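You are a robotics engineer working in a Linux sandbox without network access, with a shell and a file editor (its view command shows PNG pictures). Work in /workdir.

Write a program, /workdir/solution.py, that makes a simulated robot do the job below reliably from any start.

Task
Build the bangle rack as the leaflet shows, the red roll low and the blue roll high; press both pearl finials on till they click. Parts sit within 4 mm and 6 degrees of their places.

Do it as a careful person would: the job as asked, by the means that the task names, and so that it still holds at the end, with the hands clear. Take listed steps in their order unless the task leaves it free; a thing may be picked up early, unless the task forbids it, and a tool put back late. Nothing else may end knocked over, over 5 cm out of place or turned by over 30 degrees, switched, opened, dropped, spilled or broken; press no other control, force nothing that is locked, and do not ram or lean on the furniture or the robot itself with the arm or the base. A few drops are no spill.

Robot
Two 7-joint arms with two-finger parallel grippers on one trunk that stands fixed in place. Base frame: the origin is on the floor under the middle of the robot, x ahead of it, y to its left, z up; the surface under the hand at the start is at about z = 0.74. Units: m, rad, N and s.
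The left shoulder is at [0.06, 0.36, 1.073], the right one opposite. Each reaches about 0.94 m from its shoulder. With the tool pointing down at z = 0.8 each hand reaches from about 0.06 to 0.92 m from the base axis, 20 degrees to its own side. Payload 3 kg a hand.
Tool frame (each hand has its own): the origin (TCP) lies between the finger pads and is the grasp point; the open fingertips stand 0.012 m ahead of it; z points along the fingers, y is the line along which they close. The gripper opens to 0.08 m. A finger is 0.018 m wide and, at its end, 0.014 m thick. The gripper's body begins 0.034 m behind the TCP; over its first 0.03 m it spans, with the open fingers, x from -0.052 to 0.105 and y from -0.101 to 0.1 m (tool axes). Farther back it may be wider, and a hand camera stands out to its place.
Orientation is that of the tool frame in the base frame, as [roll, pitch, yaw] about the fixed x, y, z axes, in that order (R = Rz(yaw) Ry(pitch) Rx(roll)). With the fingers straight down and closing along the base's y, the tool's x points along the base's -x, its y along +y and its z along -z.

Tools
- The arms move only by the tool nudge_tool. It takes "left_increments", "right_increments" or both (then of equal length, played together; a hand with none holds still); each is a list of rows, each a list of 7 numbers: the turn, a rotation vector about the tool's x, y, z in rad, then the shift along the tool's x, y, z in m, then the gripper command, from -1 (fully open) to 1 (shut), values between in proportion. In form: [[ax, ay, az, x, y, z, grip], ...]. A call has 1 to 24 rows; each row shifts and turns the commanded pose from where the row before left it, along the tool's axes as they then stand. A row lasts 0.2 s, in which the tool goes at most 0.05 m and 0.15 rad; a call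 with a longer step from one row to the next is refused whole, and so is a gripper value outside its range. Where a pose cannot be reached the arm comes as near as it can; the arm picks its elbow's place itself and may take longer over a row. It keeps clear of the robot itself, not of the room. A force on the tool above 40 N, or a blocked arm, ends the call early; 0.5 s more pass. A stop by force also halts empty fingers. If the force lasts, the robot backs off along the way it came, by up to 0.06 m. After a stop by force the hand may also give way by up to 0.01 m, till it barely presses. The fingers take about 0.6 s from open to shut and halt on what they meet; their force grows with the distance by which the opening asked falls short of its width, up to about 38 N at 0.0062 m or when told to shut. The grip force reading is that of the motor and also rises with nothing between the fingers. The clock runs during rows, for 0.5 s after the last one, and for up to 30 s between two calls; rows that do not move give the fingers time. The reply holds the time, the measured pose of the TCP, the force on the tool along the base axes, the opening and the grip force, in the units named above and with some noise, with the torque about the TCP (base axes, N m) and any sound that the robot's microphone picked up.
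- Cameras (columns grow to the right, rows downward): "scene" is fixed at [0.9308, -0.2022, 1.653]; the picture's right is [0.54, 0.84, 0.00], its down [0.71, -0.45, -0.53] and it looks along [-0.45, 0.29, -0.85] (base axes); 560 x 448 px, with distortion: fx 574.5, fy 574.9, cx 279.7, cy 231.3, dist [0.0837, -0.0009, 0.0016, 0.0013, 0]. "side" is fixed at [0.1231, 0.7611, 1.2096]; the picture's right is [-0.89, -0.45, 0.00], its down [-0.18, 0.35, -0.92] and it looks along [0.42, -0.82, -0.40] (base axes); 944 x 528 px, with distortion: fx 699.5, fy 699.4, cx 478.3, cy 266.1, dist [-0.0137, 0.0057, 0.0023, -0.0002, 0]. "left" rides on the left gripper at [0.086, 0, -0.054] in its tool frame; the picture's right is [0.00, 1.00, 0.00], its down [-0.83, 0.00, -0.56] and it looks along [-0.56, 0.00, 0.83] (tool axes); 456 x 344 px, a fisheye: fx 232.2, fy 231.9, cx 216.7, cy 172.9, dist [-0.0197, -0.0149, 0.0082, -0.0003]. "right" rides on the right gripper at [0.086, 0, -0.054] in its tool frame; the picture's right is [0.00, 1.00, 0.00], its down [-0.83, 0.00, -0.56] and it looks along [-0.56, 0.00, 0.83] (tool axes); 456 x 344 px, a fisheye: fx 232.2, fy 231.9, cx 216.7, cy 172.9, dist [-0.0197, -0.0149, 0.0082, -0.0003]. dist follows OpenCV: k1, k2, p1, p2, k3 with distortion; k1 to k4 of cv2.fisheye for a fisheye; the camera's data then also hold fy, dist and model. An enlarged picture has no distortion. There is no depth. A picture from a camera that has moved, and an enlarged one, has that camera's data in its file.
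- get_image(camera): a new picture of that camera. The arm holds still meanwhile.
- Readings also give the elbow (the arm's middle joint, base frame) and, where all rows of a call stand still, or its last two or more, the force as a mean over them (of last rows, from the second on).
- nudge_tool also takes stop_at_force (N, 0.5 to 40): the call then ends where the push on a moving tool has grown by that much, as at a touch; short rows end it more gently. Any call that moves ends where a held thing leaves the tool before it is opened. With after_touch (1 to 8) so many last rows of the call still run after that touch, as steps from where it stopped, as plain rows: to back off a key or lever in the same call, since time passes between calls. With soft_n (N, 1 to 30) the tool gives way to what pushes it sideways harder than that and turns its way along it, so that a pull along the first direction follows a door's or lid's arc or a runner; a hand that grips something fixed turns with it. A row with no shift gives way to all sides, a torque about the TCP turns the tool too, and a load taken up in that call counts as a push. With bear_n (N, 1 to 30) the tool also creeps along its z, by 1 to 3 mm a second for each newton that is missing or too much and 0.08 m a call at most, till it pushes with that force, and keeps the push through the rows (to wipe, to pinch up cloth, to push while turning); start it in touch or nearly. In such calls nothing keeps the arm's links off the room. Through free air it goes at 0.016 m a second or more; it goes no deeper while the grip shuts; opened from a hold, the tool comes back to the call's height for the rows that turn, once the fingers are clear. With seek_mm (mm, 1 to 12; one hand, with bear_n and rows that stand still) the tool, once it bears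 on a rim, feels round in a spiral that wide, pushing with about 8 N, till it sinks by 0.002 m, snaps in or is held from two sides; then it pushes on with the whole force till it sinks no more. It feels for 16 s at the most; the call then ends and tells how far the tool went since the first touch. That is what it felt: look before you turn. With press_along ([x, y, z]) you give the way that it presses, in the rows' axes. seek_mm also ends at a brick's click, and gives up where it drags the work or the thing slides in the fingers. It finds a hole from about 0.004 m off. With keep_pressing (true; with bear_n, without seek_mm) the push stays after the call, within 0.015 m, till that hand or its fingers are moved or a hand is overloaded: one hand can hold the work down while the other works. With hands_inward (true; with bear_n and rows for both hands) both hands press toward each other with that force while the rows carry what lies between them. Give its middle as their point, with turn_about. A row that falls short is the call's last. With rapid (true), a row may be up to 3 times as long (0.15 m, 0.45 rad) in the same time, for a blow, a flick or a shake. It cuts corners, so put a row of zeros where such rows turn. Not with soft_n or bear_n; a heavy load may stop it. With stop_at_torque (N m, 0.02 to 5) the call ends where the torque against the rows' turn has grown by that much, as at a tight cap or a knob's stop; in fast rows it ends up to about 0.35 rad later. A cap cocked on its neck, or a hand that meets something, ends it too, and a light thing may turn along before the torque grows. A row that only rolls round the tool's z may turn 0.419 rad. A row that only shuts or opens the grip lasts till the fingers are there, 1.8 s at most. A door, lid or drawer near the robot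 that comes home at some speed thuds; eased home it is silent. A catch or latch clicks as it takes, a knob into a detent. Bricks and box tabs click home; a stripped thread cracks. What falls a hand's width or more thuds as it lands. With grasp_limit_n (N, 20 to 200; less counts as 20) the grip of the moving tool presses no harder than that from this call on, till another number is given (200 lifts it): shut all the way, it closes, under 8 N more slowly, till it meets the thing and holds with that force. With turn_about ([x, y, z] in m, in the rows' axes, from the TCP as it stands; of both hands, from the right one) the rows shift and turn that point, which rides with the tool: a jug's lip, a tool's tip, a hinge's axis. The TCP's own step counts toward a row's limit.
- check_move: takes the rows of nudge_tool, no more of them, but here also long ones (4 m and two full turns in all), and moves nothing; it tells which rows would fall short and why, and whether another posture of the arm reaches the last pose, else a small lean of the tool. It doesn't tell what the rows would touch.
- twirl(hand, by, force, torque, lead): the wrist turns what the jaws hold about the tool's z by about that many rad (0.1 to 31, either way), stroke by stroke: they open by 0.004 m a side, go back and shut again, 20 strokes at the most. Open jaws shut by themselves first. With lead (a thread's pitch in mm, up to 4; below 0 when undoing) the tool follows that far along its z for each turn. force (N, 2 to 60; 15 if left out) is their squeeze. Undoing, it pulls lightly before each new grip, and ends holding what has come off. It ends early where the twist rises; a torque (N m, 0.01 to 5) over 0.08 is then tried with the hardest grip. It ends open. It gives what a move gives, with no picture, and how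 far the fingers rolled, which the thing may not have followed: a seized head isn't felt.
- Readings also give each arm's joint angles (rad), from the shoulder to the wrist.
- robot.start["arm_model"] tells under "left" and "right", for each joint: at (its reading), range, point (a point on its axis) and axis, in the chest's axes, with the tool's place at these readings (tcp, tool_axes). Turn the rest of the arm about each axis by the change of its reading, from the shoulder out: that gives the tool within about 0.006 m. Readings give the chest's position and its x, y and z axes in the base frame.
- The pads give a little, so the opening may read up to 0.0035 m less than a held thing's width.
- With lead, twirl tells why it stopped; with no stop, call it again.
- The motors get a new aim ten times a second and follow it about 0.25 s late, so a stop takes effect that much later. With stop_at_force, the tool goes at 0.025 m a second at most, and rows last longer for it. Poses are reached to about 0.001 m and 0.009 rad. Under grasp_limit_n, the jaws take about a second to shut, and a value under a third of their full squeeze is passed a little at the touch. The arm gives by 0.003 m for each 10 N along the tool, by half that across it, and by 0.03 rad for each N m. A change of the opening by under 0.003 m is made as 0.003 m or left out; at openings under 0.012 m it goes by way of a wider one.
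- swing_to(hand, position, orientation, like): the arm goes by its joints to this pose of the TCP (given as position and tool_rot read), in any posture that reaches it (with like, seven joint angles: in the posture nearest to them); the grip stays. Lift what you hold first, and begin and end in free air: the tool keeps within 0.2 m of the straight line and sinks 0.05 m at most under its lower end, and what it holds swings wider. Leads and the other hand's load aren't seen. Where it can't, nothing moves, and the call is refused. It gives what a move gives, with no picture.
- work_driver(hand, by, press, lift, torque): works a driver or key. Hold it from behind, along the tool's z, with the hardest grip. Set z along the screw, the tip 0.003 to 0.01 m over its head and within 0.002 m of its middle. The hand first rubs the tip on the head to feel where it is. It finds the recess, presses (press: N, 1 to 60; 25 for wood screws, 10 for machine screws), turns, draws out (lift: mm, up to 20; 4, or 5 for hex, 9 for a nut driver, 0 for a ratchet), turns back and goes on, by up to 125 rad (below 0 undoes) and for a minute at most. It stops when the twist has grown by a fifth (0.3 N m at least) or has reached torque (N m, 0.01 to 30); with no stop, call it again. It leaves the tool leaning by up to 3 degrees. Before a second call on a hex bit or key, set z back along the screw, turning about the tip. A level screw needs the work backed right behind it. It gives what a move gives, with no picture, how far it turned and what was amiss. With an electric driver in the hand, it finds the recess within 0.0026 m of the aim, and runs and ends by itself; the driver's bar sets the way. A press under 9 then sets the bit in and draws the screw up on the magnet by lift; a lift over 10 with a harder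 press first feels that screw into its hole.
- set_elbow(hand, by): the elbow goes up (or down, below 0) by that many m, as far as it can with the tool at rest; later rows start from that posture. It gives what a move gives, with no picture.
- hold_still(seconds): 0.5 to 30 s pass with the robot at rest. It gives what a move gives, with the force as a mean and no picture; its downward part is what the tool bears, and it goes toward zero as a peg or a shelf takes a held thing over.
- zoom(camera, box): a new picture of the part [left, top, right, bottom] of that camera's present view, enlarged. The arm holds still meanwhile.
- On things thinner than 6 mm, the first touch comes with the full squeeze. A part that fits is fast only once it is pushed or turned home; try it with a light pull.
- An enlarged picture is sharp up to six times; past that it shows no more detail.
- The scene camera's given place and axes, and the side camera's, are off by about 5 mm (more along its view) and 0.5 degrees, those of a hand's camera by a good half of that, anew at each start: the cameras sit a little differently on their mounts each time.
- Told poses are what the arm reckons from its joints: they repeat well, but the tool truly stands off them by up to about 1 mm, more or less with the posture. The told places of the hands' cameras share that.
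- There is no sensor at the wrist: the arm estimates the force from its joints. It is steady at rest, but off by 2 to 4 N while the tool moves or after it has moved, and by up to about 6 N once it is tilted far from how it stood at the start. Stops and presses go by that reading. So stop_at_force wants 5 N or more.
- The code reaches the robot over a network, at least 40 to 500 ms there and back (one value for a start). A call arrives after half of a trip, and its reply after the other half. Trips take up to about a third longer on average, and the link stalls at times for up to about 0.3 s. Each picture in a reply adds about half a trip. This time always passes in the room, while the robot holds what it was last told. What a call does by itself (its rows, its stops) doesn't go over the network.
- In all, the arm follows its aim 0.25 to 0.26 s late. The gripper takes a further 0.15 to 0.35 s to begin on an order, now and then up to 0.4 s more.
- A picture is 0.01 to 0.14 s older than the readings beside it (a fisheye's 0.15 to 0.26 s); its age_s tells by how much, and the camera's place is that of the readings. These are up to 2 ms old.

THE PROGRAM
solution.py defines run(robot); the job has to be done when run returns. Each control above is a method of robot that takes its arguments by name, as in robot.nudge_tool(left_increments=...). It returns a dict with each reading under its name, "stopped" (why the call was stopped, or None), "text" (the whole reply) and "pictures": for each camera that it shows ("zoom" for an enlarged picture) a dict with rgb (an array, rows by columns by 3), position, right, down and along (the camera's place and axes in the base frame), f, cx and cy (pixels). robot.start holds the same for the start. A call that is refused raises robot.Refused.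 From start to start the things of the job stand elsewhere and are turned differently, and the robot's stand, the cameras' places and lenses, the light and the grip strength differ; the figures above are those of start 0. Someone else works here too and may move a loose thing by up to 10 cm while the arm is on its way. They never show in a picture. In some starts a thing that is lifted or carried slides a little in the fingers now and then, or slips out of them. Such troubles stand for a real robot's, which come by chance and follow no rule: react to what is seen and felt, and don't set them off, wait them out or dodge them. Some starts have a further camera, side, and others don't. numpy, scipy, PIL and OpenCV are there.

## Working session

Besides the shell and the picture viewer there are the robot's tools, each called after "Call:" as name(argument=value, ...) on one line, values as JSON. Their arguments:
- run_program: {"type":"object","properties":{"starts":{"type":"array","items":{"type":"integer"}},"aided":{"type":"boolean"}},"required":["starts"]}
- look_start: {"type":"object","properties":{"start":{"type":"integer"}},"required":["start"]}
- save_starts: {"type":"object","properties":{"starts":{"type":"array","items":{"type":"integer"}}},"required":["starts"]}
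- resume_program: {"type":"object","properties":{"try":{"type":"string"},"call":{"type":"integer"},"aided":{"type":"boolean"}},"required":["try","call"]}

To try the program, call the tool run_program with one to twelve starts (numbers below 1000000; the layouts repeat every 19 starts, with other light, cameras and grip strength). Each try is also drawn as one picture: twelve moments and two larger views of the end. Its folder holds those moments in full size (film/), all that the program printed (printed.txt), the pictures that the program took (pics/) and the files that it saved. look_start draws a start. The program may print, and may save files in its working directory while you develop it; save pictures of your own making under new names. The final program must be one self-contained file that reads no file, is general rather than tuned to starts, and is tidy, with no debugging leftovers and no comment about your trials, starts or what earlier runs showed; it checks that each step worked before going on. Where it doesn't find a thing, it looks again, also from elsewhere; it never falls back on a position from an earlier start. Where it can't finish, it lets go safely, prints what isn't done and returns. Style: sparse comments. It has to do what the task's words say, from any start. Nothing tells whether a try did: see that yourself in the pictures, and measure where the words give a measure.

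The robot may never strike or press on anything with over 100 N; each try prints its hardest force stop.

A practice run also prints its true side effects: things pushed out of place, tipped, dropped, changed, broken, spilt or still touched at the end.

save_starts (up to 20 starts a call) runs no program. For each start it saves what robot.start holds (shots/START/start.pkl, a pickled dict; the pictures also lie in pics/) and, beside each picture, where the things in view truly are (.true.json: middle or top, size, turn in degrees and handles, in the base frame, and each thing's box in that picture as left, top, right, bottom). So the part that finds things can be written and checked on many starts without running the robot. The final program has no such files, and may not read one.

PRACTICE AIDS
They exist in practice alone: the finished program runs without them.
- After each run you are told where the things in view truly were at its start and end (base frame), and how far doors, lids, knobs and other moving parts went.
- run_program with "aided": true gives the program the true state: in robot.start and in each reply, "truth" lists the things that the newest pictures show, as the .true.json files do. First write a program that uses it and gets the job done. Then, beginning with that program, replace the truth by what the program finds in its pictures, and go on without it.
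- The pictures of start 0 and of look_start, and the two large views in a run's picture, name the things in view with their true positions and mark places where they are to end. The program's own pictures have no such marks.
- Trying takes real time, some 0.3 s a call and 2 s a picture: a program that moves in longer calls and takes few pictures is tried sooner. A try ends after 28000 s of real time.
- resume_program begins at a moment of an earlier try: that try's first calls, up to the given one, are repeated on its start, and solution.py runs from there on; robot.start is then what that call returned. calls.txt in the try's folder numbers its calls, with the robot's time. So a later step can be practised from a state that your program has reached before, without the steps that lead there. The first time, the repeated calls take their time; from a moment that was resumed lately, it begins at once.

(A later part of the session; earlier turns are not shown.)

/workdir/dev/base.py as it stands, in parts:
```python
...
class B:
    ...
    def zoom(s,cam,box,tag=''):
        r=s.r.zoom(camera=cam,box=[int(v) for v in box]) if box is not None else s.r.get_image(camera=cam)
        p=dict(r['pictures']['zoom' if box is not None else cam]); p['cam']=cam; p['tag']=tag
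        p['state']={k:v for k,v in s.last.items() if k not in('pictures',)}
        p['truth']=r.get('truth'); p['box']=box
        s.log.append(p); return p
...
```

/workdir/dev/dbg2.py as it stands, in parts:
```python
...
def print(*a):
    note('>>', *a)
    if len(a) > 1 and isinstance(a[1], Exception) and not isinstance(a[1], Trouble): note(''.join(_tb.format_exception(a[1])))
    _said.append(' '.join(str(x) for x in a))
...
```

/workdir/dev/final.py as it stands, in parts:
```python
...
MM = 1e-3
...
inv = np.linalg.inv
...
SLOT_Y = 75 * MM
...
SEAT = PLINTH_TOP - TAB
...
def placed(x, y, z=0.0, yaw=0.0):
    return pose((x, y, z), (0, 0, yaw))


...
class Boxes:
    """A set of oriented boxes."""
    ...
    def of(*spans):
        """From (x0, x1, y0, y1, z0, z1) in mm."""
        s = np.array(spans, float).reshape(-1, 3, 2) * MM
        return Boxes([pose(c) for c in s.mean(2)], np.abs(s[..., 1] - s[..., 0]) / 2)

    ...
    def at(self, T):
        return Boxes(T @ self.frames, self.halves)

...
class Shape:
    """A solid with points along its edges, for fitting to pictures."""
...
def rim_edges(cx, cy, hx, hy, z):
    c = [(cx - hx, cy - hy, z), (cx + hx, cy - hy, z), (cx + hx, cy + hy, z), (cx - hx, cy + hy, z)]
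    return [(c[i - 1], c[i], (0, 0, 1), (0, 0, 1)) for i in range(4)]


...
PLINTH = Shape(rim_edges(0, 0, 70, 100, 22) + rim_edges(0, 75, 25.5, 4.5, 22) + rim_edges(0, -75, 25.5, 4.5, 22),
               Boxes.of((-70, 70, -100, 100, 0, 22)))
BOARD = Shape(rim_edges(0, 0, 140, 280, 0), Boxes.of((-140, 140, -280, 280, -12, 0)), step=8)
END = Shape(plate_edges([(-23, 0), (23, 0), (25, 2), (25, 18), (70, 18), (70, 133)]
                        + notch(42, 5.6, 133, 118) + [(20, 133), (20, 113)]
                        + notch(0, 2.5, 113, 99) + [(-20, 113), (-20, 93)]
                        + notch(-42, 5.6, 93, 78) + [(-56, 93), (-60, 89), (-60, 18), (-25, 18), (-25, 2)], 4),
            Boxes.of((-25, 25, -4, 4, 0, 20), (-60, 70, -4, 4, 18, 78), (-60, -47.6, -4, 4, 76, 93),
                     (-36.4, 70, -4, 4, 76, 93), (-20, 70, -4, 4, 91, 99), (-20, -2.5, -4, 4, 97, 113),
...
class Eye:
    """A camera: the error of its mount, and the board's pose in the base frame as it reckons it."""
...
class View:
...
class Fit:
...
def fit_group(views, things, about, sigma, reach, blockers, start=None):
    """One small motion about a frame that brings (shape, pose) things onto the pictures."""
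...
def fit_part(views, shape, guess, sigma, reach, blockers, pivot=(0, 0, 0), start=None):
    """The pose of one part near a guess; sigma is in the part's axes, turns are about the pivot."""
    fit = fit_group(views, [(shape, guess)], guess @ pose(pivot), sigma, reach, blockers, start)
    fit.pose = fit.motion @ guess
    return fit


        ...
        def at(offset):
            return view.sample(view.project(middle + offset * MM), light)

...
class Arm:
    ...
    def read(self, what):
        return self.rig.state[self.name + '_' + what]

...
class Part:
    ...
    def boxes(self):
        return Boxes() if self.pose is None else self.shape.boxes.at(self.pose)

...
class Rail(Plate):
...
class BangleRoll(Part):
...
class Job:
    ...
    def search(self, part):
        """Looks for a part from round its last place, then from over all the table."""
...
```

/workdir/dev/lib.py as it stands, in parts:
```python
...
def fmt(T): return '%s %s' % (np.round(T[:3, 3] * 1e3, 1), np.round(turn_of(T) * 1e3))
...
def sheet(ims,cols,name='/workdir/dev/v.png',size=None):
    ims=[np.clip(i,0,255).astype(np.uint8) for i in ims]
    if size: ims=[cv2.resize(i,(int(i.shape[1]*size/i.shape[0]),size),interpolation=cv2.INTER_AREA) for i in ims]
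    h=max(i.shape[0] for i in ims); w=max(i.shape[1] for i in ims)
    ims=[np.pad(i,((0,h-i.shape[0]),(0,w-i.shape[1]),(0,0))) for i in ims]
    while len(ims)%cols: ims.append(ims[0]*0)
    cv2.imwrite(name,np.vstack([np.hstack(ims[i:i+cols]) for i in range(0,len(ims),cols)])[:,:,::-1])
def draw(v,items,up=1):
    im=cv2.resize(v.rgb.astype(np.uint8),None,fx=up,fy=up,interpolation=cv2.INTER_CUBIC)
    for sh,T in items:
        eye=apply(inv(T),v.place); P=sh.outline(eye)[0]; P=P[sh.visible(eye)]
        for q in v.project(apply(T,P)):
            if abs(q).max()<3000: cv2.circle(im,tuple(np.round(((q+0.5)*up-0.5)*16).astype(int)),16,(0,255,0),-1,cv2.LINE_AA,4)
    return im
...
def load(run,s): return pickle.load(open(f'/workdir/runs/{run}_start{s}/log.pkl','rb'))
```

View /workdir/dev/v.png

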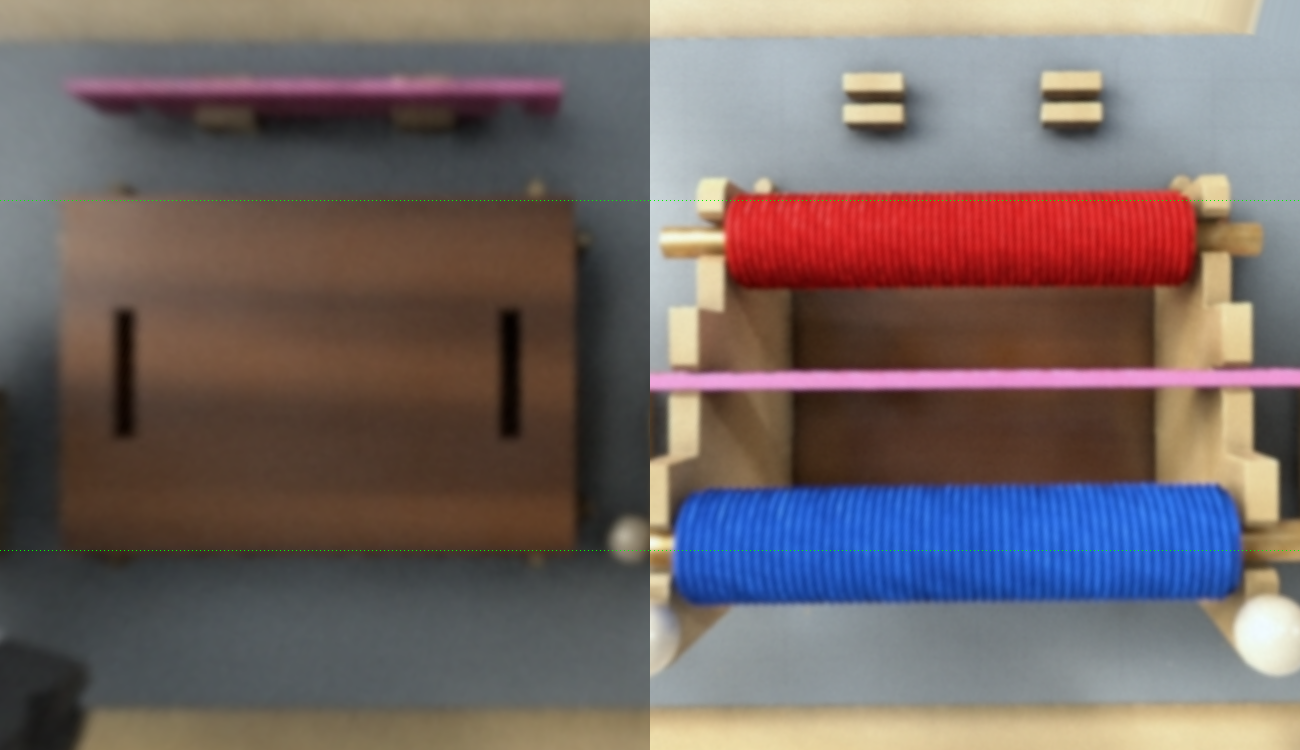

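```bash
cd /workdir/dev; cat > t66.py <<'E'
from lib import *
from PIL import Image
for run in sys.argv[1:]:
    d=glob.glob(f'../runs/{run}')[0]
    j=json.load(open(d+'/pics/000_scene.json'))
    n=int(d.split('start')[1])
    L=load('030',n); 
    out=[]
    for f in sorted(glob.glob(d+'/film/*.png')):
        j['rgb']=np.array(Image.open(f).convert('RGB'))
        e=Eye('scene',None); e.board=L[-1]['arms']['left'][3]
        v=View(e,j)
        if not out: T0=fit_part([v],BOARD,np.eye(4),[.01,.01,.003,.001,.001,.02],12*MM,Boxes()).pose
        fit=fit_part([v],BOARD,T0,[.004,.004,1e-5,1e-5,1e-5,.01],3*MM,Boxes())
        out.append(1); print(f.split('/')[-1],j['rgb'].shape,'%.2f'%fit.share,fmt(inv(T0)@fit.pose))
E
python3 t66.py 029_start2011 030_start2011; sed -n 335,456p ../runs/029_start2011/calls.txt | awk '{printf "%s:%s:%s ",$1,$2,substr($4,1,5)}'
```

```text
00_0s.png (400, 640, 3) 0.23 [-0.1  0.2  0. ] [ 0. -0. -3.]
01_19s.png (400, 640, 3) 0.23 [-1.1 -2.4 -0. ] [ 0.  0. -4.]
02_54s.png (400, 640, 3) 0.17 [-0.5 -0.1  0. ] [ 0. -0. -2.]
03_78s.png (400, 640, 3) 0.13 [-0.9  2.5 -0. ] [ 0.  0. -3.]
04_110s.png (400, 640, 3) 0.20 [-1.   1.4 -0. ] [ 0.  0. -2.]
05_160s.png (400, 640, 3) 0.20 [-0.8  0.8 -0. ] [ 0.  0. -5.]
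06_206s.png (400, 640, 3) 0.22 [-0.2  3.2  0. ] [ 0. -0. -5.]
07_291s.png (400, 640, 3) 0.19 [ 0.5 -0.3  0. ] [ 0. -0. -2.]
08_363s.png (400, 640, 3) 0.13 [0.5 1.5 0. ] [ 0. -0. -5.]
09_451s.png (400, 640, 3) 0.16 [1.8 0.4 0. ] [-0. -0. -3.]
10_639s.png (400, 640, 3) 0.21 [ 0.2 -0.3  0. ] [-0. -0. -0.]
11_674s.png (400, 640, 3) 0.20 [ 0.3 -0.7  0. ] [-0. -0. -0.]
00_0s.png (400, 640, 3) 0.24 [-0.1  0.6  0. ] [ 0. -0. -3.]
01_19s.png (400, 640, 3) 0.21 [-0.4 -2.9  0. ] [ 0. -0. -4.]
02_42s.png (400, 640, 3) 0.14 [-1.2  1.9 -0. ] [ 0.  0. -1.]
03_81s.png (400, 640, 3) 0.14 [-1.   2.9 -0. ] [ 0.  0. -6.]
04_113s.png (400, 640, 3) 0.18 [-0.3  2.7 -0. ] [ 0.  0. -5.]
05_145s.png (400, 640, 3) 0.19 [-0.7  0.2 -0. ] [ 0.  0. -3.]
06_182s.png (400, 640, 3) 0.20 [-0.3  0.4 -0. ] [ 0. -0. -4.]
07_233s.png (400, 640, 3) 0.17 [-0.3  0.1  0. ] [ 0. -0. -2.]
08_293s.png (400, 640, 3) 0.13 [-0.6  0.3 -0. ] [0. 0. 0.]
09_413s.png (400, 640, 3) 0.24 [ 1.8 -0.4  0. ] [-0. -0.  2.]
10_511s.png (400, 640, 3) 0.21 [1.9 2.5 0. ] [-0. -0.  0.]
11_601s.png (400, 640, 3) 0.17 [ 0.9 -1.3  0. ] [-0. -0. -4.]
335:497.9:nudge 336:499.1:nudge 337:500.1:nudge 338:501.9:nudge 339:503.1:nudge 340:505.2:nudge 341:506.3:hold_ 342:506.4:zoom 343:507.9:nudge 344:511.6:swing 345:513.2:nudge 346:514.3:hold_ 347:514.4:zoom 348:516.4:nudge 349:518.0:swing 350:519.9:nudge 351:521.1:nudge 352:522.2:hold_ 353:522.2:zoom 354:523.1:nudge 355:526.3:nudge 356:527.3:nudge 357:528.2:nudge 358:529.3:hold_ 359:529.4:zoom 360:533.5:nudge 361:534.6:hold_ 362:534.7:zoom 363:535.0:zoom 364:536.0:nudge 365:537.1:hold_ 366:538.6:nudge 367:540.0:nudge 368:541.0:hold_ 369:541.1:zoom 370:542.0:nudge 371:543.1:hold_ 372:543.1:zoom 373:543.4:zoom 374:544.4:nudge 375:545.4:hold_ 376:546.8:nudge 377:548.2:nudge 378:549.2:hold_ 379:549.3:zoom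 380:550.2:nudge 381:551.3:hold_ 382:551.4:zoom 383:551.6:zoom 384:552.6:nudge 385:553.7:hold_ 386:555.4:nudge 387:556.7:nudge 388:574.2:nudge 389:575.3:hold_ 390:575.4:zoom 391:576.5:nudge 392:578.1:nudge 393:580.3:nudge 394:581.2:nudge 395:582.3:hold_ 396:583.1:nudge 397:584.3:nudge 398:585.9:nudge 399:588.6:swing 400:589.7:hold_ 401:589.8:zoom 402:594.4:swing 403:595.2:nudge 404:596.3:hold_ 405:596.4:zoom 406:604.2:swing 407:605.0:nudge 408:606.0:hold_ 409:606.1:zoom 410:610.3:swing 411:611.0:nudge 412:612.1:hold_ 413:612.2:zoom 414:614.8:nudge 415:616.4:nudge 416:620.1:nudge 417:621.1:nudge 418:622.1:nudge 419:623.7:nudge 420:626.1:nudge 421:627.2:hold_ 422:627.3:zoom 423:628.9:nudge 424:629.9:hold_ 425:630.0:zoom 426:632.1:nudge 427:633.5:nudge 428:634.5:hold_ 429:634.6:zoom 430:635.6:nudge 431:638.6:nudge 432:639.6:nudge 433:640.6:nudge 434:641.6:hold_ 435:641.7:zoom 436:647.3:nudge 437:651.4:nudge 438:652.5:hold_ 439:652.6:zoom 440:652.8:zoom 441:653.8:nudge 442:654.9:hold_ 443:657.2:nudge 444:658.6:nudge 445:659.6:hold_ 446:659.7:zoom 447:661.0:nudge 448:662.6:nudge 449:664.7:nudge 450:665.8:nudge 451:667.0:nudge 452:668.4:nudge 453:669.9:nudge 454:671.0:hold_ 455:671.0:zoom 456:673.9:swing 
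```

```bash
cd /workdir/dev; python3 - <<'E'
from lib import *
from PIL import Image
fs=sorted(glob.glob('../runs/029_start2011/film/*.png'))
ims=[np.array(Image.open(f).convert('RGB')) for f in fs]
g=[cv2.cvtColor(i,cv2.COLOR_RGB2GRAY).astype(np.float32) for i in ims]
print(ims[0].shape)
sheet([cv2.resize(ims[k][90:310,240:470],None,fx=3,fy=3,interpolation=cv2.INTER_CUBIC) for k in (6,11)],2)
E
```

```text
(400, 640, 3)
```

View /workdir/dev/v.png

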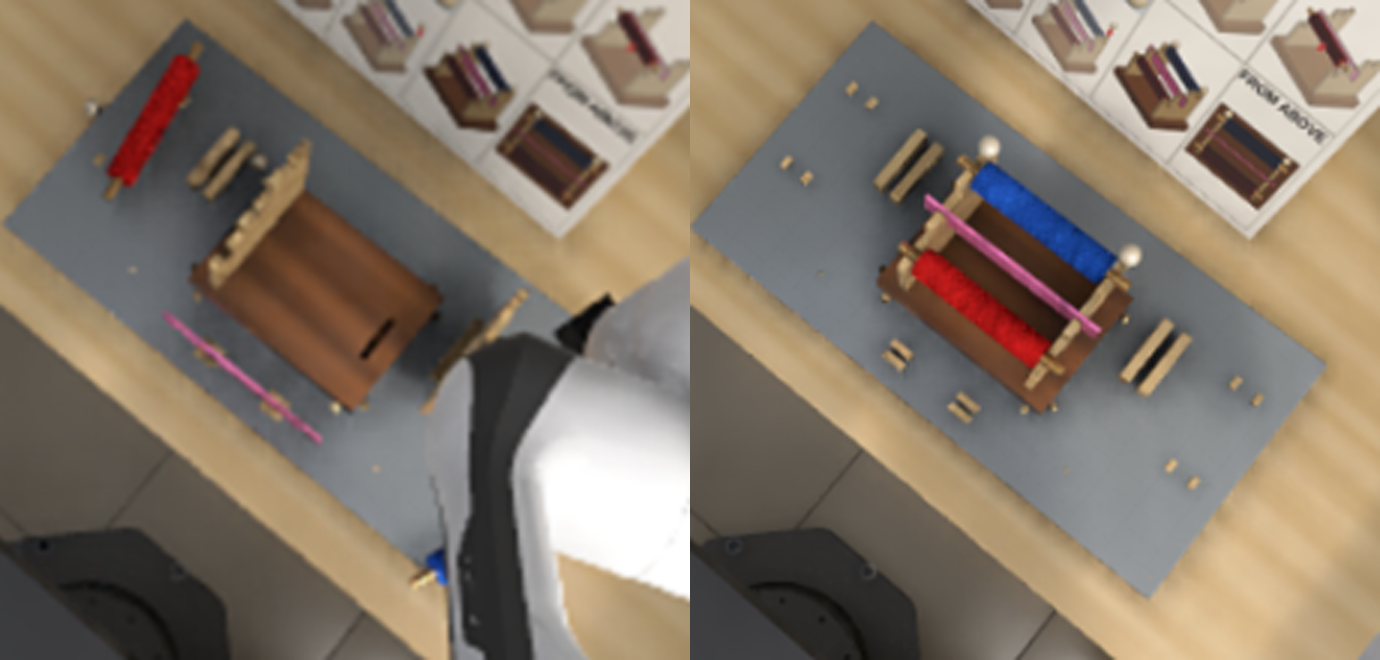

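```bash
cd /workdir/dev; python3 - <<'E'
from lib import *
from PIL import Image
fs=sorted(glob.glob('../runs/029_start2011/film/*.png'))
ims=[np.array(Image.open(f).convert('RGB')).astype(np.float32) for f in fs]
g=[cv2.resize(np.log(i[...,0]+8)-np.log(i[...,2]+8),None,fx=8,fy=8,interpolation=cv2.INTER_CUBIC) for i in ims]
pts={'top':(240+62,90+7),'left':(240+2,90+73),'bottom':(240+153,90+198),'right':(240+211,90+122),'leaf':(240+186,90+79)}
for f,im in zip(fs,g):
    o=f.split('/')[-1]+' '
    for k,(x,y) in pts.items():
        t=g[-1][(y-9)*8:(y+9)*8,(x-9)*8:(x+9)*8]; s=im[(y-13)*8:(y+13)*8,(x-13)*8:(x+13)*8]
        r=cv2.matchTemplate(s,t,cv2.TM_CCOEFF_NORMED); i,j=np.unravel_index(r.argmax(),r.shape)
        o+='| %s %5.2f %5.2f '%(k,(j-32)/8,(i-32)/8) if r.max()>.9 else '| %s   -     -   '%k
    print(o)
names=[f for f in sorted(glob.glob('../runs/029_start2011/pics/*zoom.png')) if 400<int(f.split('/')[-1][:3])<500]
print([n.split('/')[-1][:3] for n in names])
sheet([np.array(Image.open(f).convert('RGB')) for f in names],6,size=200)
E
```

```text
00_0s.png | top  1.12 -1.12 | left  0.75 -1.12 | bottom   -     -   | right   -     -   | leaf   -     -   
01_19s.png | top  1.12 -1.00 | left  0.88 -1.12 | bottom   -     -   | right  0.38  0.12 | leaf  0.00  0.12 
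02_54s.png | top  1.12 -0.50 | left  0.88 -1.12 | bottom   -     -   | right  0.38  0.12 | leaf  0.00  0.12 
03_78s.png | top  1.12 -1.00 | left  0.88 -1.12 | bottom   -     -   | right  0.38  0.00 | leaf  0.00  0.12 
04_110s.png | top   -     -   | left   -     -   | bottom   -     -   | right  0.38  0.12 | leaf  0.00  0.12 
05_160s.png | top   -     -   | left   -     -   | bottom   -     -   | right  0.38  0.12 | leaf  0.00  0.12 
06_206s.png | top  1.12 -1.00 | left  0.88 -1.12 | bottom   -     -   | right   -     -   | leaf  0.00  0.12 
07_291s.png | top  1.12 -1.00 | left  0.88 -1.12 | bottom -1.25 -3.38 | right  0.38  0.12 | leaf  0.00  0.12 
08_363s.png | top  1.12 -0.62 | left  0.88 -1.12 | bottom   -     -   | right  0.38  0.12 | leaf  0.00  0.12 
09_451s.png | top  1.12 -0.62 | left  0.88 -1.12 | bottom -0.12 -0.25 | right  0.38  0.12 | leaf  0.00  0.12 
10_639s.png | top  0.50  0.25 | left   -     -   | bottom  0.00  0.00 | right  0.00  0.00 | leaf  0.00  0.12 
11_674s.png | top  0.00  0.00 | left  0.00  0.00 | bottom  0.00  0.00 | right  0.00  0.00 | leaf  0.00  0.00 
['403', '406', '407', '413', '416', '417', '423', '426', '427', '435', '446', '450', '455', '459', '468', '471', '475', '482', '486', '487', '493']
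```

View /workdir/dev/v.png

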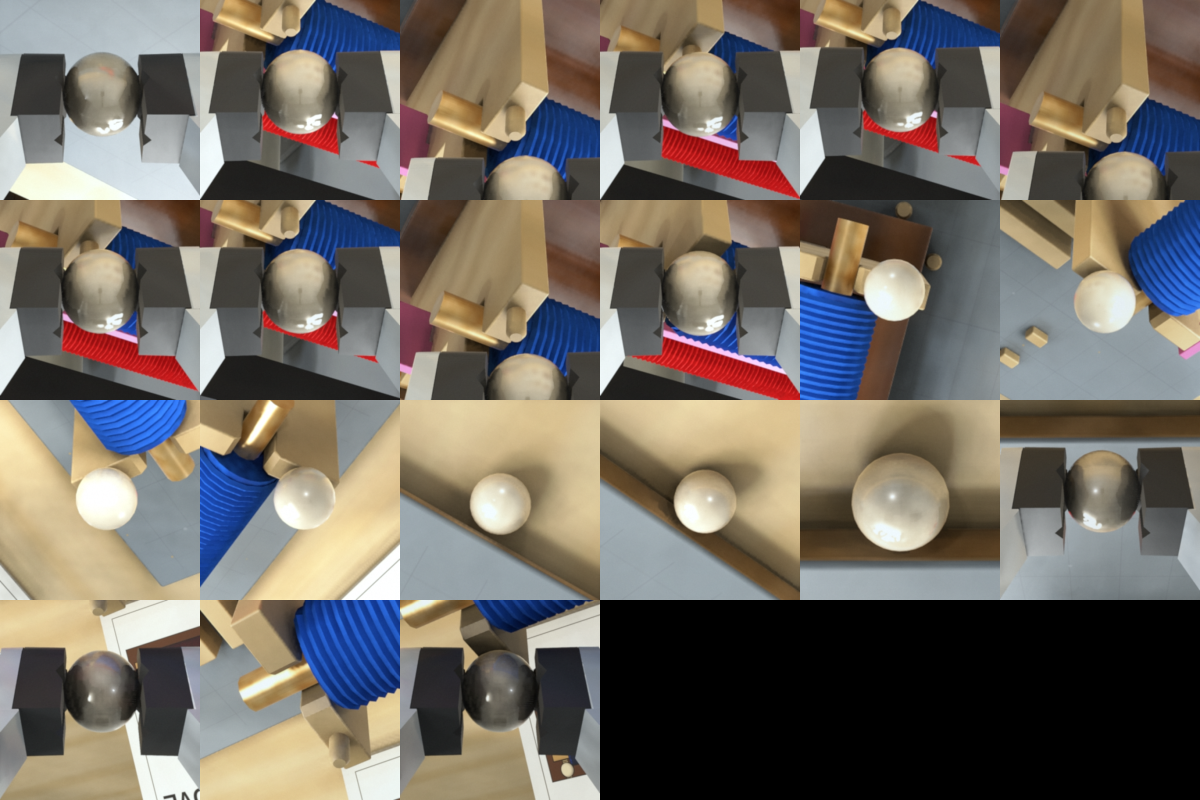

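```bash
cd /workdir; python3 - <<'E'
import glob,re
for f in sorted(glob.glob('runs/02[5-8]_*/notes.txt')+glob.glob('runs/030_*/notes.txt')):
    lines=open(f).read().splitlines()
    out=[];cur=None
    for i,l in enumerate(lines):
        if ' bring ' in l: cur=[]; out.append(cur)
        if 'seen_goal' in l and 'check_hold finial' in lines[i-1] and cur is not None:
            m=re.search(r'L(\d+) sh (\S+) shift (\[.*?\])',l); cur.append('L%s %s %s'%m.groups())
    print(f.split('/')[1][:14],' || '.join('; '.join(c) for c in out if c))
E
```

```text
025_start0 L76 0.79 [-0.8  0.3  0. ] || L88 0.96 [ 0.3 -0.3  0.3]
025_start10 L87 0.99 [-0.1 -0.1 -0.4]; L90 0.99 [-0.1 -0.  -0.3]; L93 0.97 [-0.3 -0.4 -0.3]; L96 1.00 [ 0.1  0.4 -0.3] || L112 0.87 [ 0.5  0.4 -0.3] || L124 0.96 [ 0.5  0.2 -0.1]
025_start11 L81 0.72 [-0.3 -0.4 -0.2]
025_start12 L105 0.93 [ 0.1  0.6 -0.1] || L149 0.84 [-1.  -0.1  0.1]
025_start16 L95 0.93 [-0.3 -0.7 -0.1] || L107 0.84 [-1.   1.2  0. ]
025_start18 L93 0.93 [-0.2  0.3 -0. ] || L124 0.86 [ 0.1 -0.  -0.1]
025_start3 L80 0.86 [-0.2 -1.  -0.1] || L94 0.98 [-0.1  0.3 -0.1]
025_start4 L86 0.95 [ 0.6  0.7 -0.1]
025_start5 L83 0.79 [-0.1 -0.  -0.1] || L181 0.88 [-0.1 -0.7 -0.2]
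025_start8 
025_start9 L80 0.77 [-1.8  0.6  0.2] || L92 0.75 [-0.9 -0.2  0. ]
026_start1000 L83 1.00 [ 0.4  0.6 -0.1] || L103 0.82 [-0.3  0.2 -0.1]
026_start1001 L75 0.84 [-0.6 -0.  -0.1] || L84 0.93 [-0.   0.7 -0.1]
026_start1002 L80 0.97 [ 0.2  0.2 -0.1] || L89 0.80 [-0.1  0.2 -0. ]
026_start1003 L71 0.97 [ 0.3 -0.5 -0.2] || L96 0.85 [-0.9  0.2  0. ]
026_start1004 L76 0.81 [-0.9 -0.3  0. ] || L88 0.90 [-0.   0.1 -0.1]
026_start1005 L119 0.82 [ 0.2  0.8 -0. ] || L126 0.89 [ 1.   0.4 -0. ]
026_start1006 L78 0.85 [-1.3 -0.6  0.2] || L113 0.90 [-0.4  0.8 -0.2]
026_start1007 L75 0.96 [ 0.3  0.2 -0.1] || L90 0.89 [-0.4  0.  -0.1]
026_start1008 L71 0.83 [-0.4 -0.2  0. ]; L74 0.86 [-0.2 -0.  -0.1]; L77 0.82 [-0.5 -0.1  0. ]; L80 0.83 [-0.1 -0.3 -0. ] || L99 0.90 [0.4 1.  0. ] || L106 0.97 [ 0.5 -0.2  0.1]
026_start1009 L75 0.82 [-0.3  0.1 -0.1] || L99 0.86 [-0.4 -0.3  0. ]
026_start1010 L90 0.85 [-0.9 -0.3  0.1] || L97 0.96 [ 0.2  0.  -0.1]
026_start1011 L71 0.89 [-1.7 -0.   0.1] || L78 0.98 [-0.3  0.4 -0.1]
027_start1012 L78 0.82 [-0.4 -0.1 -0.1] || L85 0.78 [-0.2 -0.  -0.1]
027_start1013 L79 0.95 [ 1.   0.3 -0.1] || L102 0.83 [ 0.1  0.6 -0.1]
027_start1014 L71 0.81 [-0.4 -0.4 -0.1] || L78 1.00 [-0.2 -0.6 -0.3]
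027_start1015 L77 0.92 [ 0.7 -0.  -0.1] || L88 1.00 [-0.3  0.1 -0.2]
027_start1016 L76 0.98 [-0.2  0.1 -0.1] || L87 0.90 [-0.4  0.1 -0.1]
027_start1017 L71 0.83 [-1.   0.   0.1] || L82 0.83 [-0.7 -0.4  0.1]
027_start1018 L86 0.90 [ 0.1  0.1 -0. ] || L93 0.83 [-1.2  0.1  0. ]
027_start1019 L90 0.84 [-0.3  0.2 -0.1] || L97 0.95 [ 0.1  0.6 -0.1]
027_start1020 L71 0.95 [0.9 0.1 0. ] || L78 0.93 [-0.3 -0.3 -0.1]
027_start1021 L73 0.95 [ 0.6  0.2 -0.1] || L80 0.79 [-0.2  0.6 -0. ]
027_start1024 L87 0.80 [-0.1 -0.1 -0.1] || L94 0.90 [ 0.2  0.7 -0.1]
027_start1027 L71 0.97 [ 0.2  0.3 -0.1] || L86 1.00 [ 0.3  0.5 -0.1]
028_start1100 L110 0.98 [0.2 0.3 0.2]
028_start1101 L128 0.82 [-0.3  1.3  0. ]
028_start1102 L113 0.88 [-0.   0.3 -0. ]
028_start1103 L110 1.00 [0.1 0.2 0.1]
028_start1104 L141 0.82 [-1.   0.1  0.1]
028_start1105 L85 0.93 [-0.5 -0.9  0. ]
030_start2003 L88 0.83 [-0.3  0.5 -0.1] || L95 0.92 [ 0.1  0.3 -0.1]
030_start2011 L76 0.78 [-0.8 -0.3  0.1] || L83 0.92 [-0.   0.5 -0.1]
```

```bash
cd /workdir/dev; cat > t67.py <<'E'
from lib import *
from PIL import Image
L=load('030',2011); fin=L[-1]['arms']
e=Eye('left',None); e.board,e.mount=fin['left'][3],fin['left'][4]
ims=[]
others=END.boxes.at(placed(0,-SLOT_Y,SEAT))*1 if 0 else Boxes()
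bl=sum((p.shape.boxes.at(p.goals[len(p.goals)//4]) for p in (Rail('r'),BangleRoll('red'),BangleRoll('blue'))),Boxes())
for name in('407','417','427','487'):
    j=json.load(open(f'../runs/029_start2011/pics/{name}_zoom.json')); j['rgb']=np.array(Image.open(f'../runs/029_start2011/pics/{name}_zoom.png'))
    v=View(e,j); s=1 if name!='487' else -1
    T=placed(0,s*SLOT_Y,SEAT); goal=placed(.06,s*SLOT_Y,.144)
    sigma = [0.0015, 0.0015, 0.0006, 0.003, 0.003, 0.005]
    fit=fit_group([v],[(END,T)],goal,sigma,2*MM,bl)
    print(name,fit.share,fit.count,fit.x*1e3,fit.spread*1e3,j['rgb'].shape,j['f'])
    ims+=[draw(v,[(END,T)],1),draw(v,[(END,fit.motion@T)],1)]
sheet(ims[:2]+ims[6:],2,size=500)
E
python3 t67.py
```

```text
407 0.2803738317757009 107 [-0.54434674 -0.38041137  0.01748599 -1.39046996  0.23894433  2.98934853] [0.80497015 0.3240439  0.54830375 2.41427517 2.94962296 3.49527595] (456, 456, 3) 1112.5
417 0.3063063063063063 111 [-0.68555913 -0.41686344 -0.00917576 -1.84216389  0.39884585  3.70461905] [0.58383672 0.30681394 0.53351039 2.37191489 2.88362494 3.32397549] (456, 456, 3) 1095.6
427 0.2962962962962963 108 [-0.85193732 -0.72118561  0.10088756 -1.08730901  0.37277743  3.15786171] [0.64427394 0.32872494 0.53940404 2.3598642  2.90908916 3.35879986] (456, 456, 3) 1083.6
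487 0.8571428571428571 35 [-1.71430228  0.62485264 -0.2603266   0.01309743  0.07415406 -0.00702055] [0.37477846 0.24231202 0.50242794 2.98173788 2.96790457 4.29416352] (456, 456, 3) 1126.8
```

View /workdir/dev/v.png

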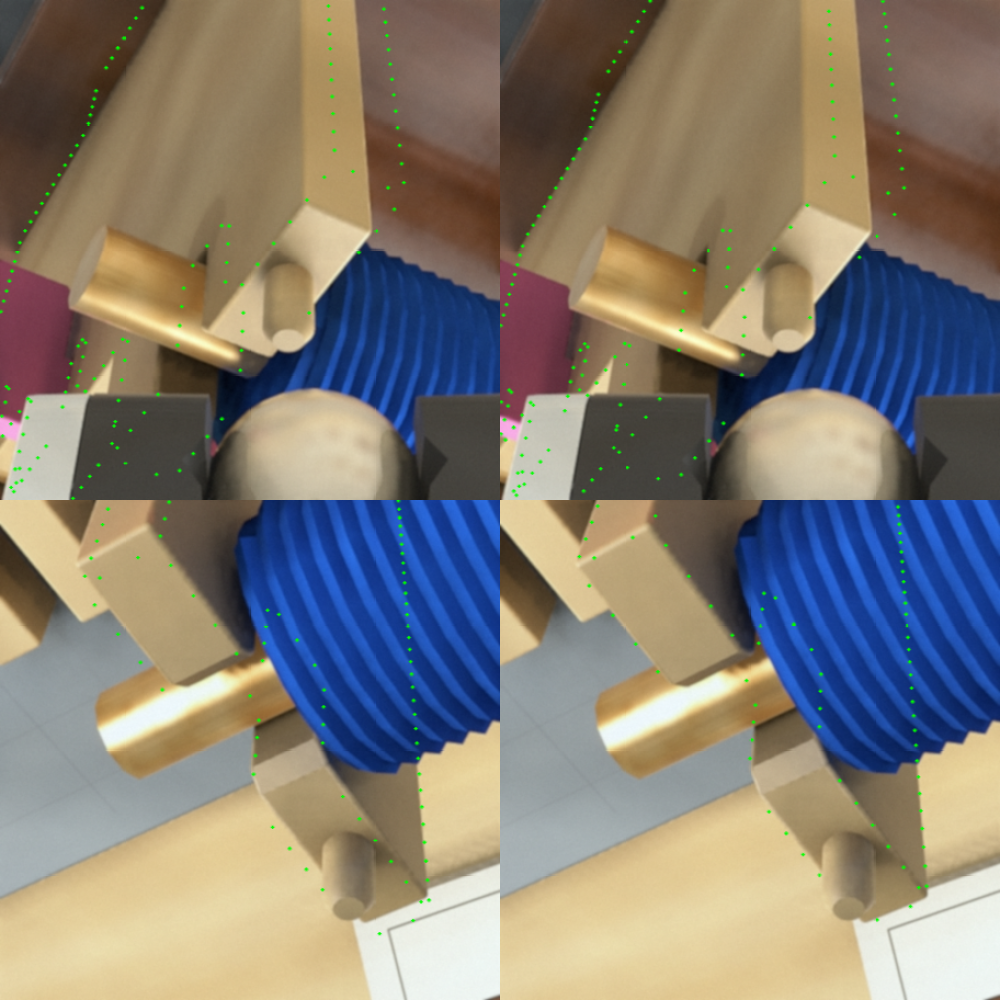

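```bash
cd /workdir/dev; sed -n 285,342p ../runs/029_start2011/calls.txt | awk '{printf "%s:%s:%s ",$1,$2,substr($4,1,5)}'; python3 - <<'E'
from lib import *
from PIL import Image
names=[f for f in sorted(glob.glob('../runs/029_start2011/pics/*.png')) if 344<int(f.split('/')[-1][:3])<404]
print([n.split('/')[-1][:3] for n in names])
sheet([np.array(Image.open(f).convert('RGB')) for f in names],4,size=300)
E
grep -A40 "blue roll done" ../runs/030_start2011/notes.txt | cut -c1-190
```

```text
285:419.8:zoom 286:424.2:nudge 287:425.3:hold_ 288:425.4:zoom 289:425.5:zoom 290:426.6:nudge 291:427.6:hold_ 292:430.8:nudge 293:431.9:hold_ 294:432.0:zoom 295:433.4:nudge 296:434.4:nudge 297:435.6:nudge 298:436.8:nudge 299:439.6:swing 300:440.6:hold_ 301:440.7:zoom 302:445.6:swing 303:446.7:hold_ 304:446.8:zoom 305:451.1:swing 306:453.9:swing 307:455.4:nudge 308:456.5:hold_ 309:456.5:zoom 310:458.0:nudge 311:462.0:swing 312:463.5:nudge 313:464.6:hold_ 314:464.7:zoom 315:467.1:nudge 316:468.2:hold_ 317:468.3:zoom 318:471.1:nudge 319:474.1:swing 320:475.4:nudge 321:477.0:nudge 322:478.1:hold_ 323:478.2:zoom 324:479.0:nudge 325:484.4:nudge 326:487.6:nudge 327:488.6:nudge 328:490.1:nudge 329:491.3:hold_ 330:491.4:zoom 331:494.1:nudge 332:495.1:hold_ 333:495.2:zoom 334:497.0:nudge 335:497.9:nudge 336:499.1:nudge 337:500.1:nudge 338:501.9:nudge 339:503.1:nudge 340:505.2:nudge 341:506.3:hold_ 342:506.4:zoom ['350', '355', '358', '365', '372', '375', '385', '390', '396', '403']
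#304 t452 build blue roll done True
      hole n2 tilt 122 dark 0.048 h 8.1 miss 0.0
#314 t470 study_finial True finial L67 sh 0.38 est [ 67.6 124.2   8.1] err [0.6 0.2 0.1] yaw -94.0 tilt 0 hole 0.0
#314 take finial left c3.06 hand [ 67.6 121.8  18.   -1.6  -0.   -0.3] w0.024 to [-60. 190.] t0
#318 t476 confirm finial L68 sh 0.46 est [ 67.2 125.    8.1] err [0.2 1.  0.1] yaw -94.0 tilt 0
#321 t486 touch False tool [ 67.5 122.1  18.1] F [-0.7  2.6 -0.7]
#325 t489 check_hold finial L69 sh 0.28 est [ 66.7 142.6  66.4] err [-0.3 -0.4 -0.6] yaw -95.0 tilt 12 tool [ 66.6 140.6  75.2] F [-0.1  1.4  0.2] w 0.0170 grip [4.6 0.  7.7]
#326 t492 bring [-60. 190.   7.] [0. 0. 0.]
#328 t493 check_hold finial L70 sh 0.32 est [-60.  189.6  17.2] err [-0.  -0.4  0.2] yaw -95.0 tilt 12 tool [-60.  187.9  26. ] F [-0.2  2.2  0.2] w 0.0170 grip [4.4 0.  7.8]
#330 t496 touch True tool [-59.7 187.9  17.2] F [0.3 1.8 0.1]
      hole n2 tilt 70 dark 0.000 h 7.9 miss 0.1
#342 t512 study_finial True finial L72 sh 0.26 est [-60.5 188.3   7.9] err [ 0.5  0.3 -0.1] yaw -96.0 tilt 0 hole 0.0
#342 take finial left c0.46 hand [-60.5 188.3  13.3  -2.4   0.    0. ] w0.034 to [60. 75.] t0
#348 t520 confirm finial L73 sh 0.16 est [-60.9 188.6   7.9] err [ 0.1  0.6 -0.1] yaw -96.0 tilt 0
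#350 t524 touch False tool [-60.8 188.6  13.9] F [-0.2  1.5 -0.4]
#354 t528 check_hold finial L74 sh 0.29 est [-61.2 188.2  38.2] err [-0.2  0.2 -0.8] yaw -97.0 tilt 2 tool [-60.8 188.6  43.7] F [-0.4  0.6 -0.3] w 0.0170 grip [-0.5  0.   5.5]
#355 t532 bring [ 60.  75. 144.] [   0.    0. -262.]
#357 t533 check_hold finial L75 sh 0.39 est [ 60.4  74.9 166.7] err [ 0.4 -0.1 -0.3] yaw -112.0 tilt 2 tool [ 60.4  74.9 171.8] F [ 0.3  1.7 -0.8] w 0.0170 grip [-0.  -0.   5.1]
#358 t533 seen_goal L76 sh 0.78 shift [-0.8 -0.3  0.1]
#362 t539 touch True tool [ 60.1  74.1 151.2] F [-1.   1.   0.8]
#364 t540 check_hold finial L77 sh 0.33 est [ 59.3  74.8 146.2] err [ 0.3 -0.2  0.2] yaw -112.0 tilt 2 tool [ 59.3  74.7 151.2] F [0.  0.8 0.2] w 0.0170 grip [ 0.1 -0.   5.1]
   #366 nudge_tool ['heard: snap']
#366 t543 push False tool [ 61.5  73.1 149.6] F [-2.5  0.9 19.5]
#368 t546 mount done True cpu4.1
      hole n2 tilt 98 dark 0.000 h 7.2 miss 0.1
#377 t557 study_finial True finial L79 sh 0.26 est [  8.7 291.   -4.8] err [ 0.7  0.  -0.8] yaw -104.0 tilt 0 hole 0.0
#377 take finial left c1.30 hand [  8.7 294.    1.3  -1.6   0.    0. ] w0.034 to [ 60. -75.] t0
#381 t562 confirm finial L80 sh 0.28 est [  8.2 290.8  -4.8] err [ 0.2 -0.2 -0.8] yaw -104.0 tilt 0
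#383 t566 touch False tool [  8.1 293.7   1. ] F [-0.2  0.7 -0.6]
#387 t569 check_hold finial L81 sh 0.46 est [  8.1 290.9  25.9] err [ 0.1 -0.1 -0.1] yaw -104.0 tilt 0 tool [  8.1 293.6  31.4] F [-0.3  0.2 -1.1] w 0.0168 grip [-2.7  0.   5.6]
#389 t579 bring [ 60. -75. 144.] [   0.    0. 1047.]
#391 t580 check_hold finial L82 sh 0.35 est [ 60.4 -75.4 165.8] err [ 0.4 -0.4 -0.2] yaw -44.0 tilt 0 tool [ 57.8 -74.  171.6] F [-0.3  1.6  0.7] w 0.0168 grip [-3.   0.1  5.7]
#392 t580 seen_goal L83 sh 0.92 shift [-0.   0.5 -0.1]
#396 t586 touch True tool [ 57.3 -73.7 151.3] F [-0.2  0.3  1. ]
#398 t587 check_hold finial L84 sh 0.25 est [ 59.5 -74.9 145.8] err [-0.5  0.1 -0.2] yaw -44.0 tilt 1 tool [ 57.3 -73.7 151.3] F [-0.3  0.3  0.7] w 0.0168 grip [-2.5  0.1  5.5]
   #400 nudge_tool ['heard: snap']
#400 t590 push False tool [ 59.  -75.4 150. ] F [-1.4  1.4 18. ]
#402 t593 mount done True
#407 t598 inspect [np.True_, np.True_, np.True_, np.True_, np.True_, np.True_, np.True_]
#407 t598 recover 
>> the rack is built
```

View /workdir/dev/v.png

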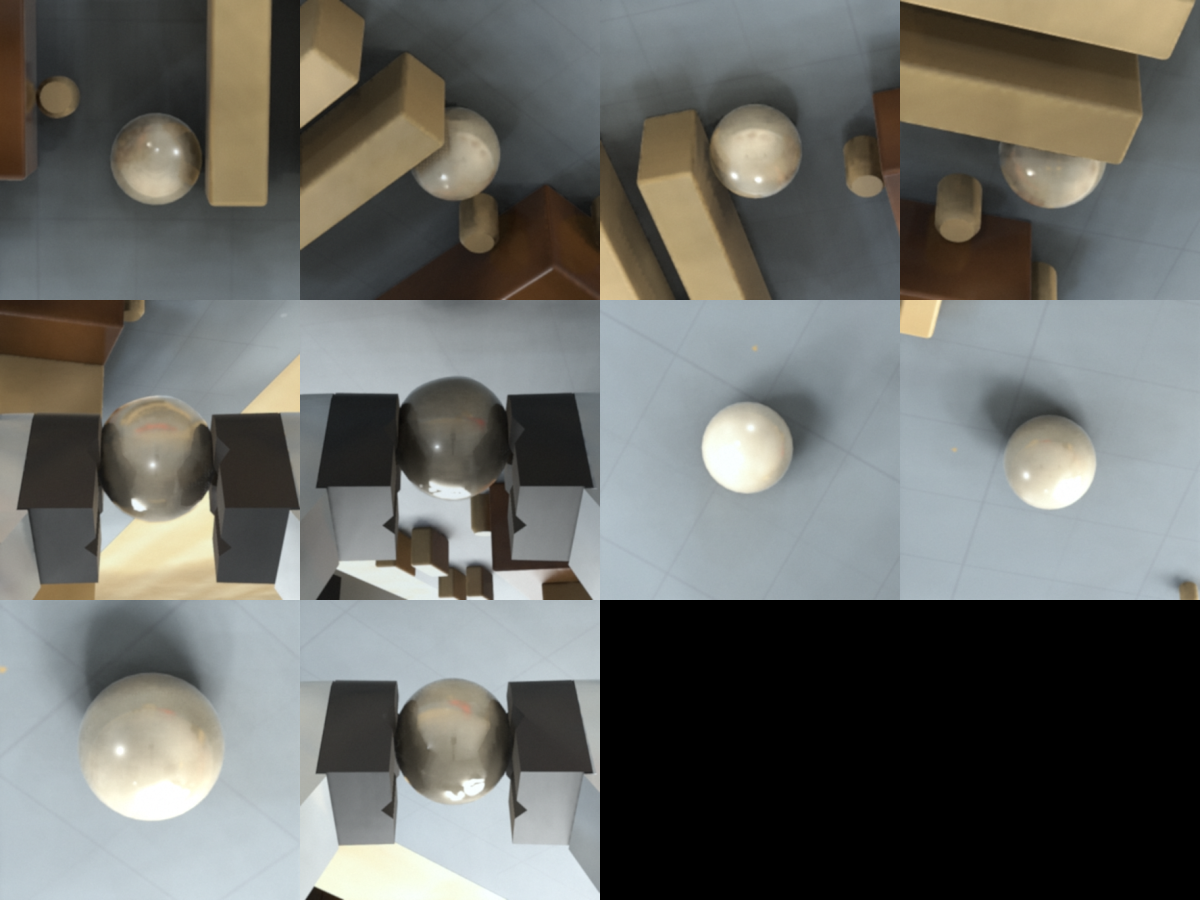

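```bash
cd /workdir/dev; cat > t68.py <<'E'
from lib import *
from PIL import Image
L=load('030',2011); fin=L[-1]['arms']
e=Eye('left',None); e.board,e.mount=fin['left'][3],fin['left'][4]
def ld(run,name):
    j=json.load(open(f'../runs/{run}_start2011/pics/{name}')); j['rgb']=np.array(Image.open(f'../runs/{run}_start2011/pics/{name[:-4]}png')); return View(e,j)
n30=[f.split('/')[-1] for f in sorted(glob.glob('../runs/030_start2011/pics/*.json'))]
print([n[:3] for n in n30[-24:]])
H=Shape(rim_edges(40,139.5,30,6,18)+rim_edges(40,160.5,30,6,18),Boxes.of((10,70,133.5,145.5,0,18)))
ims=[]
for run,names in(('029',['350','365','372','375']),('030',sys.argv[1:])):
    for n in names:
        v=ld(run,n+'_zoom.json'); print(run,n,np.round(v.place*1e3,1))
        ims.append(draw(v,[(PLINTH,np.eye(4)),(H,np.eye(4)),(END,placed(0,SLOT_Y,SEAT))]))
sheet(ims,4,size=380)
E
python3 t68.py
```

```text
['327', '334', '341', '344', '350', '355', '359', '367', '370', '379', '385', '391', '397', '400', '401', '408', '418', '421', '425', '432', '436', '437', '443', '453']
029 350 [ 50.6 123.8 227. ]
029 365 [ 30.1 248.6 142.6]
029 372 [ 32.8 240.6 100.4]
029 375 [-37.6 288.2  50.9]
```

```bash
cd /workdir/dev; python3 t68.py 350 359 367 370
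```

```text
['327', '334', '341', '344', '350', '355', '359', '367', '370', '379', '385', '391', '397', '400', '401', '408', '418', '421', '425', '432', '436', '437', '443', '453']
029 350 [ 50.6 123.8 227. ]
029 365 [ 30.1 248.6 142.6]
029 372 [ 32.8 240.6 100.4]
029 375 [-37.6 288.2  50.9]
030 350 [ 51.1 124.  226.9]
030 359 [ 64.4 247.3 146.1]
030 367 [ 63.6 238.5 102.2]
030 370 [-63.1 285.6  52.7]
```

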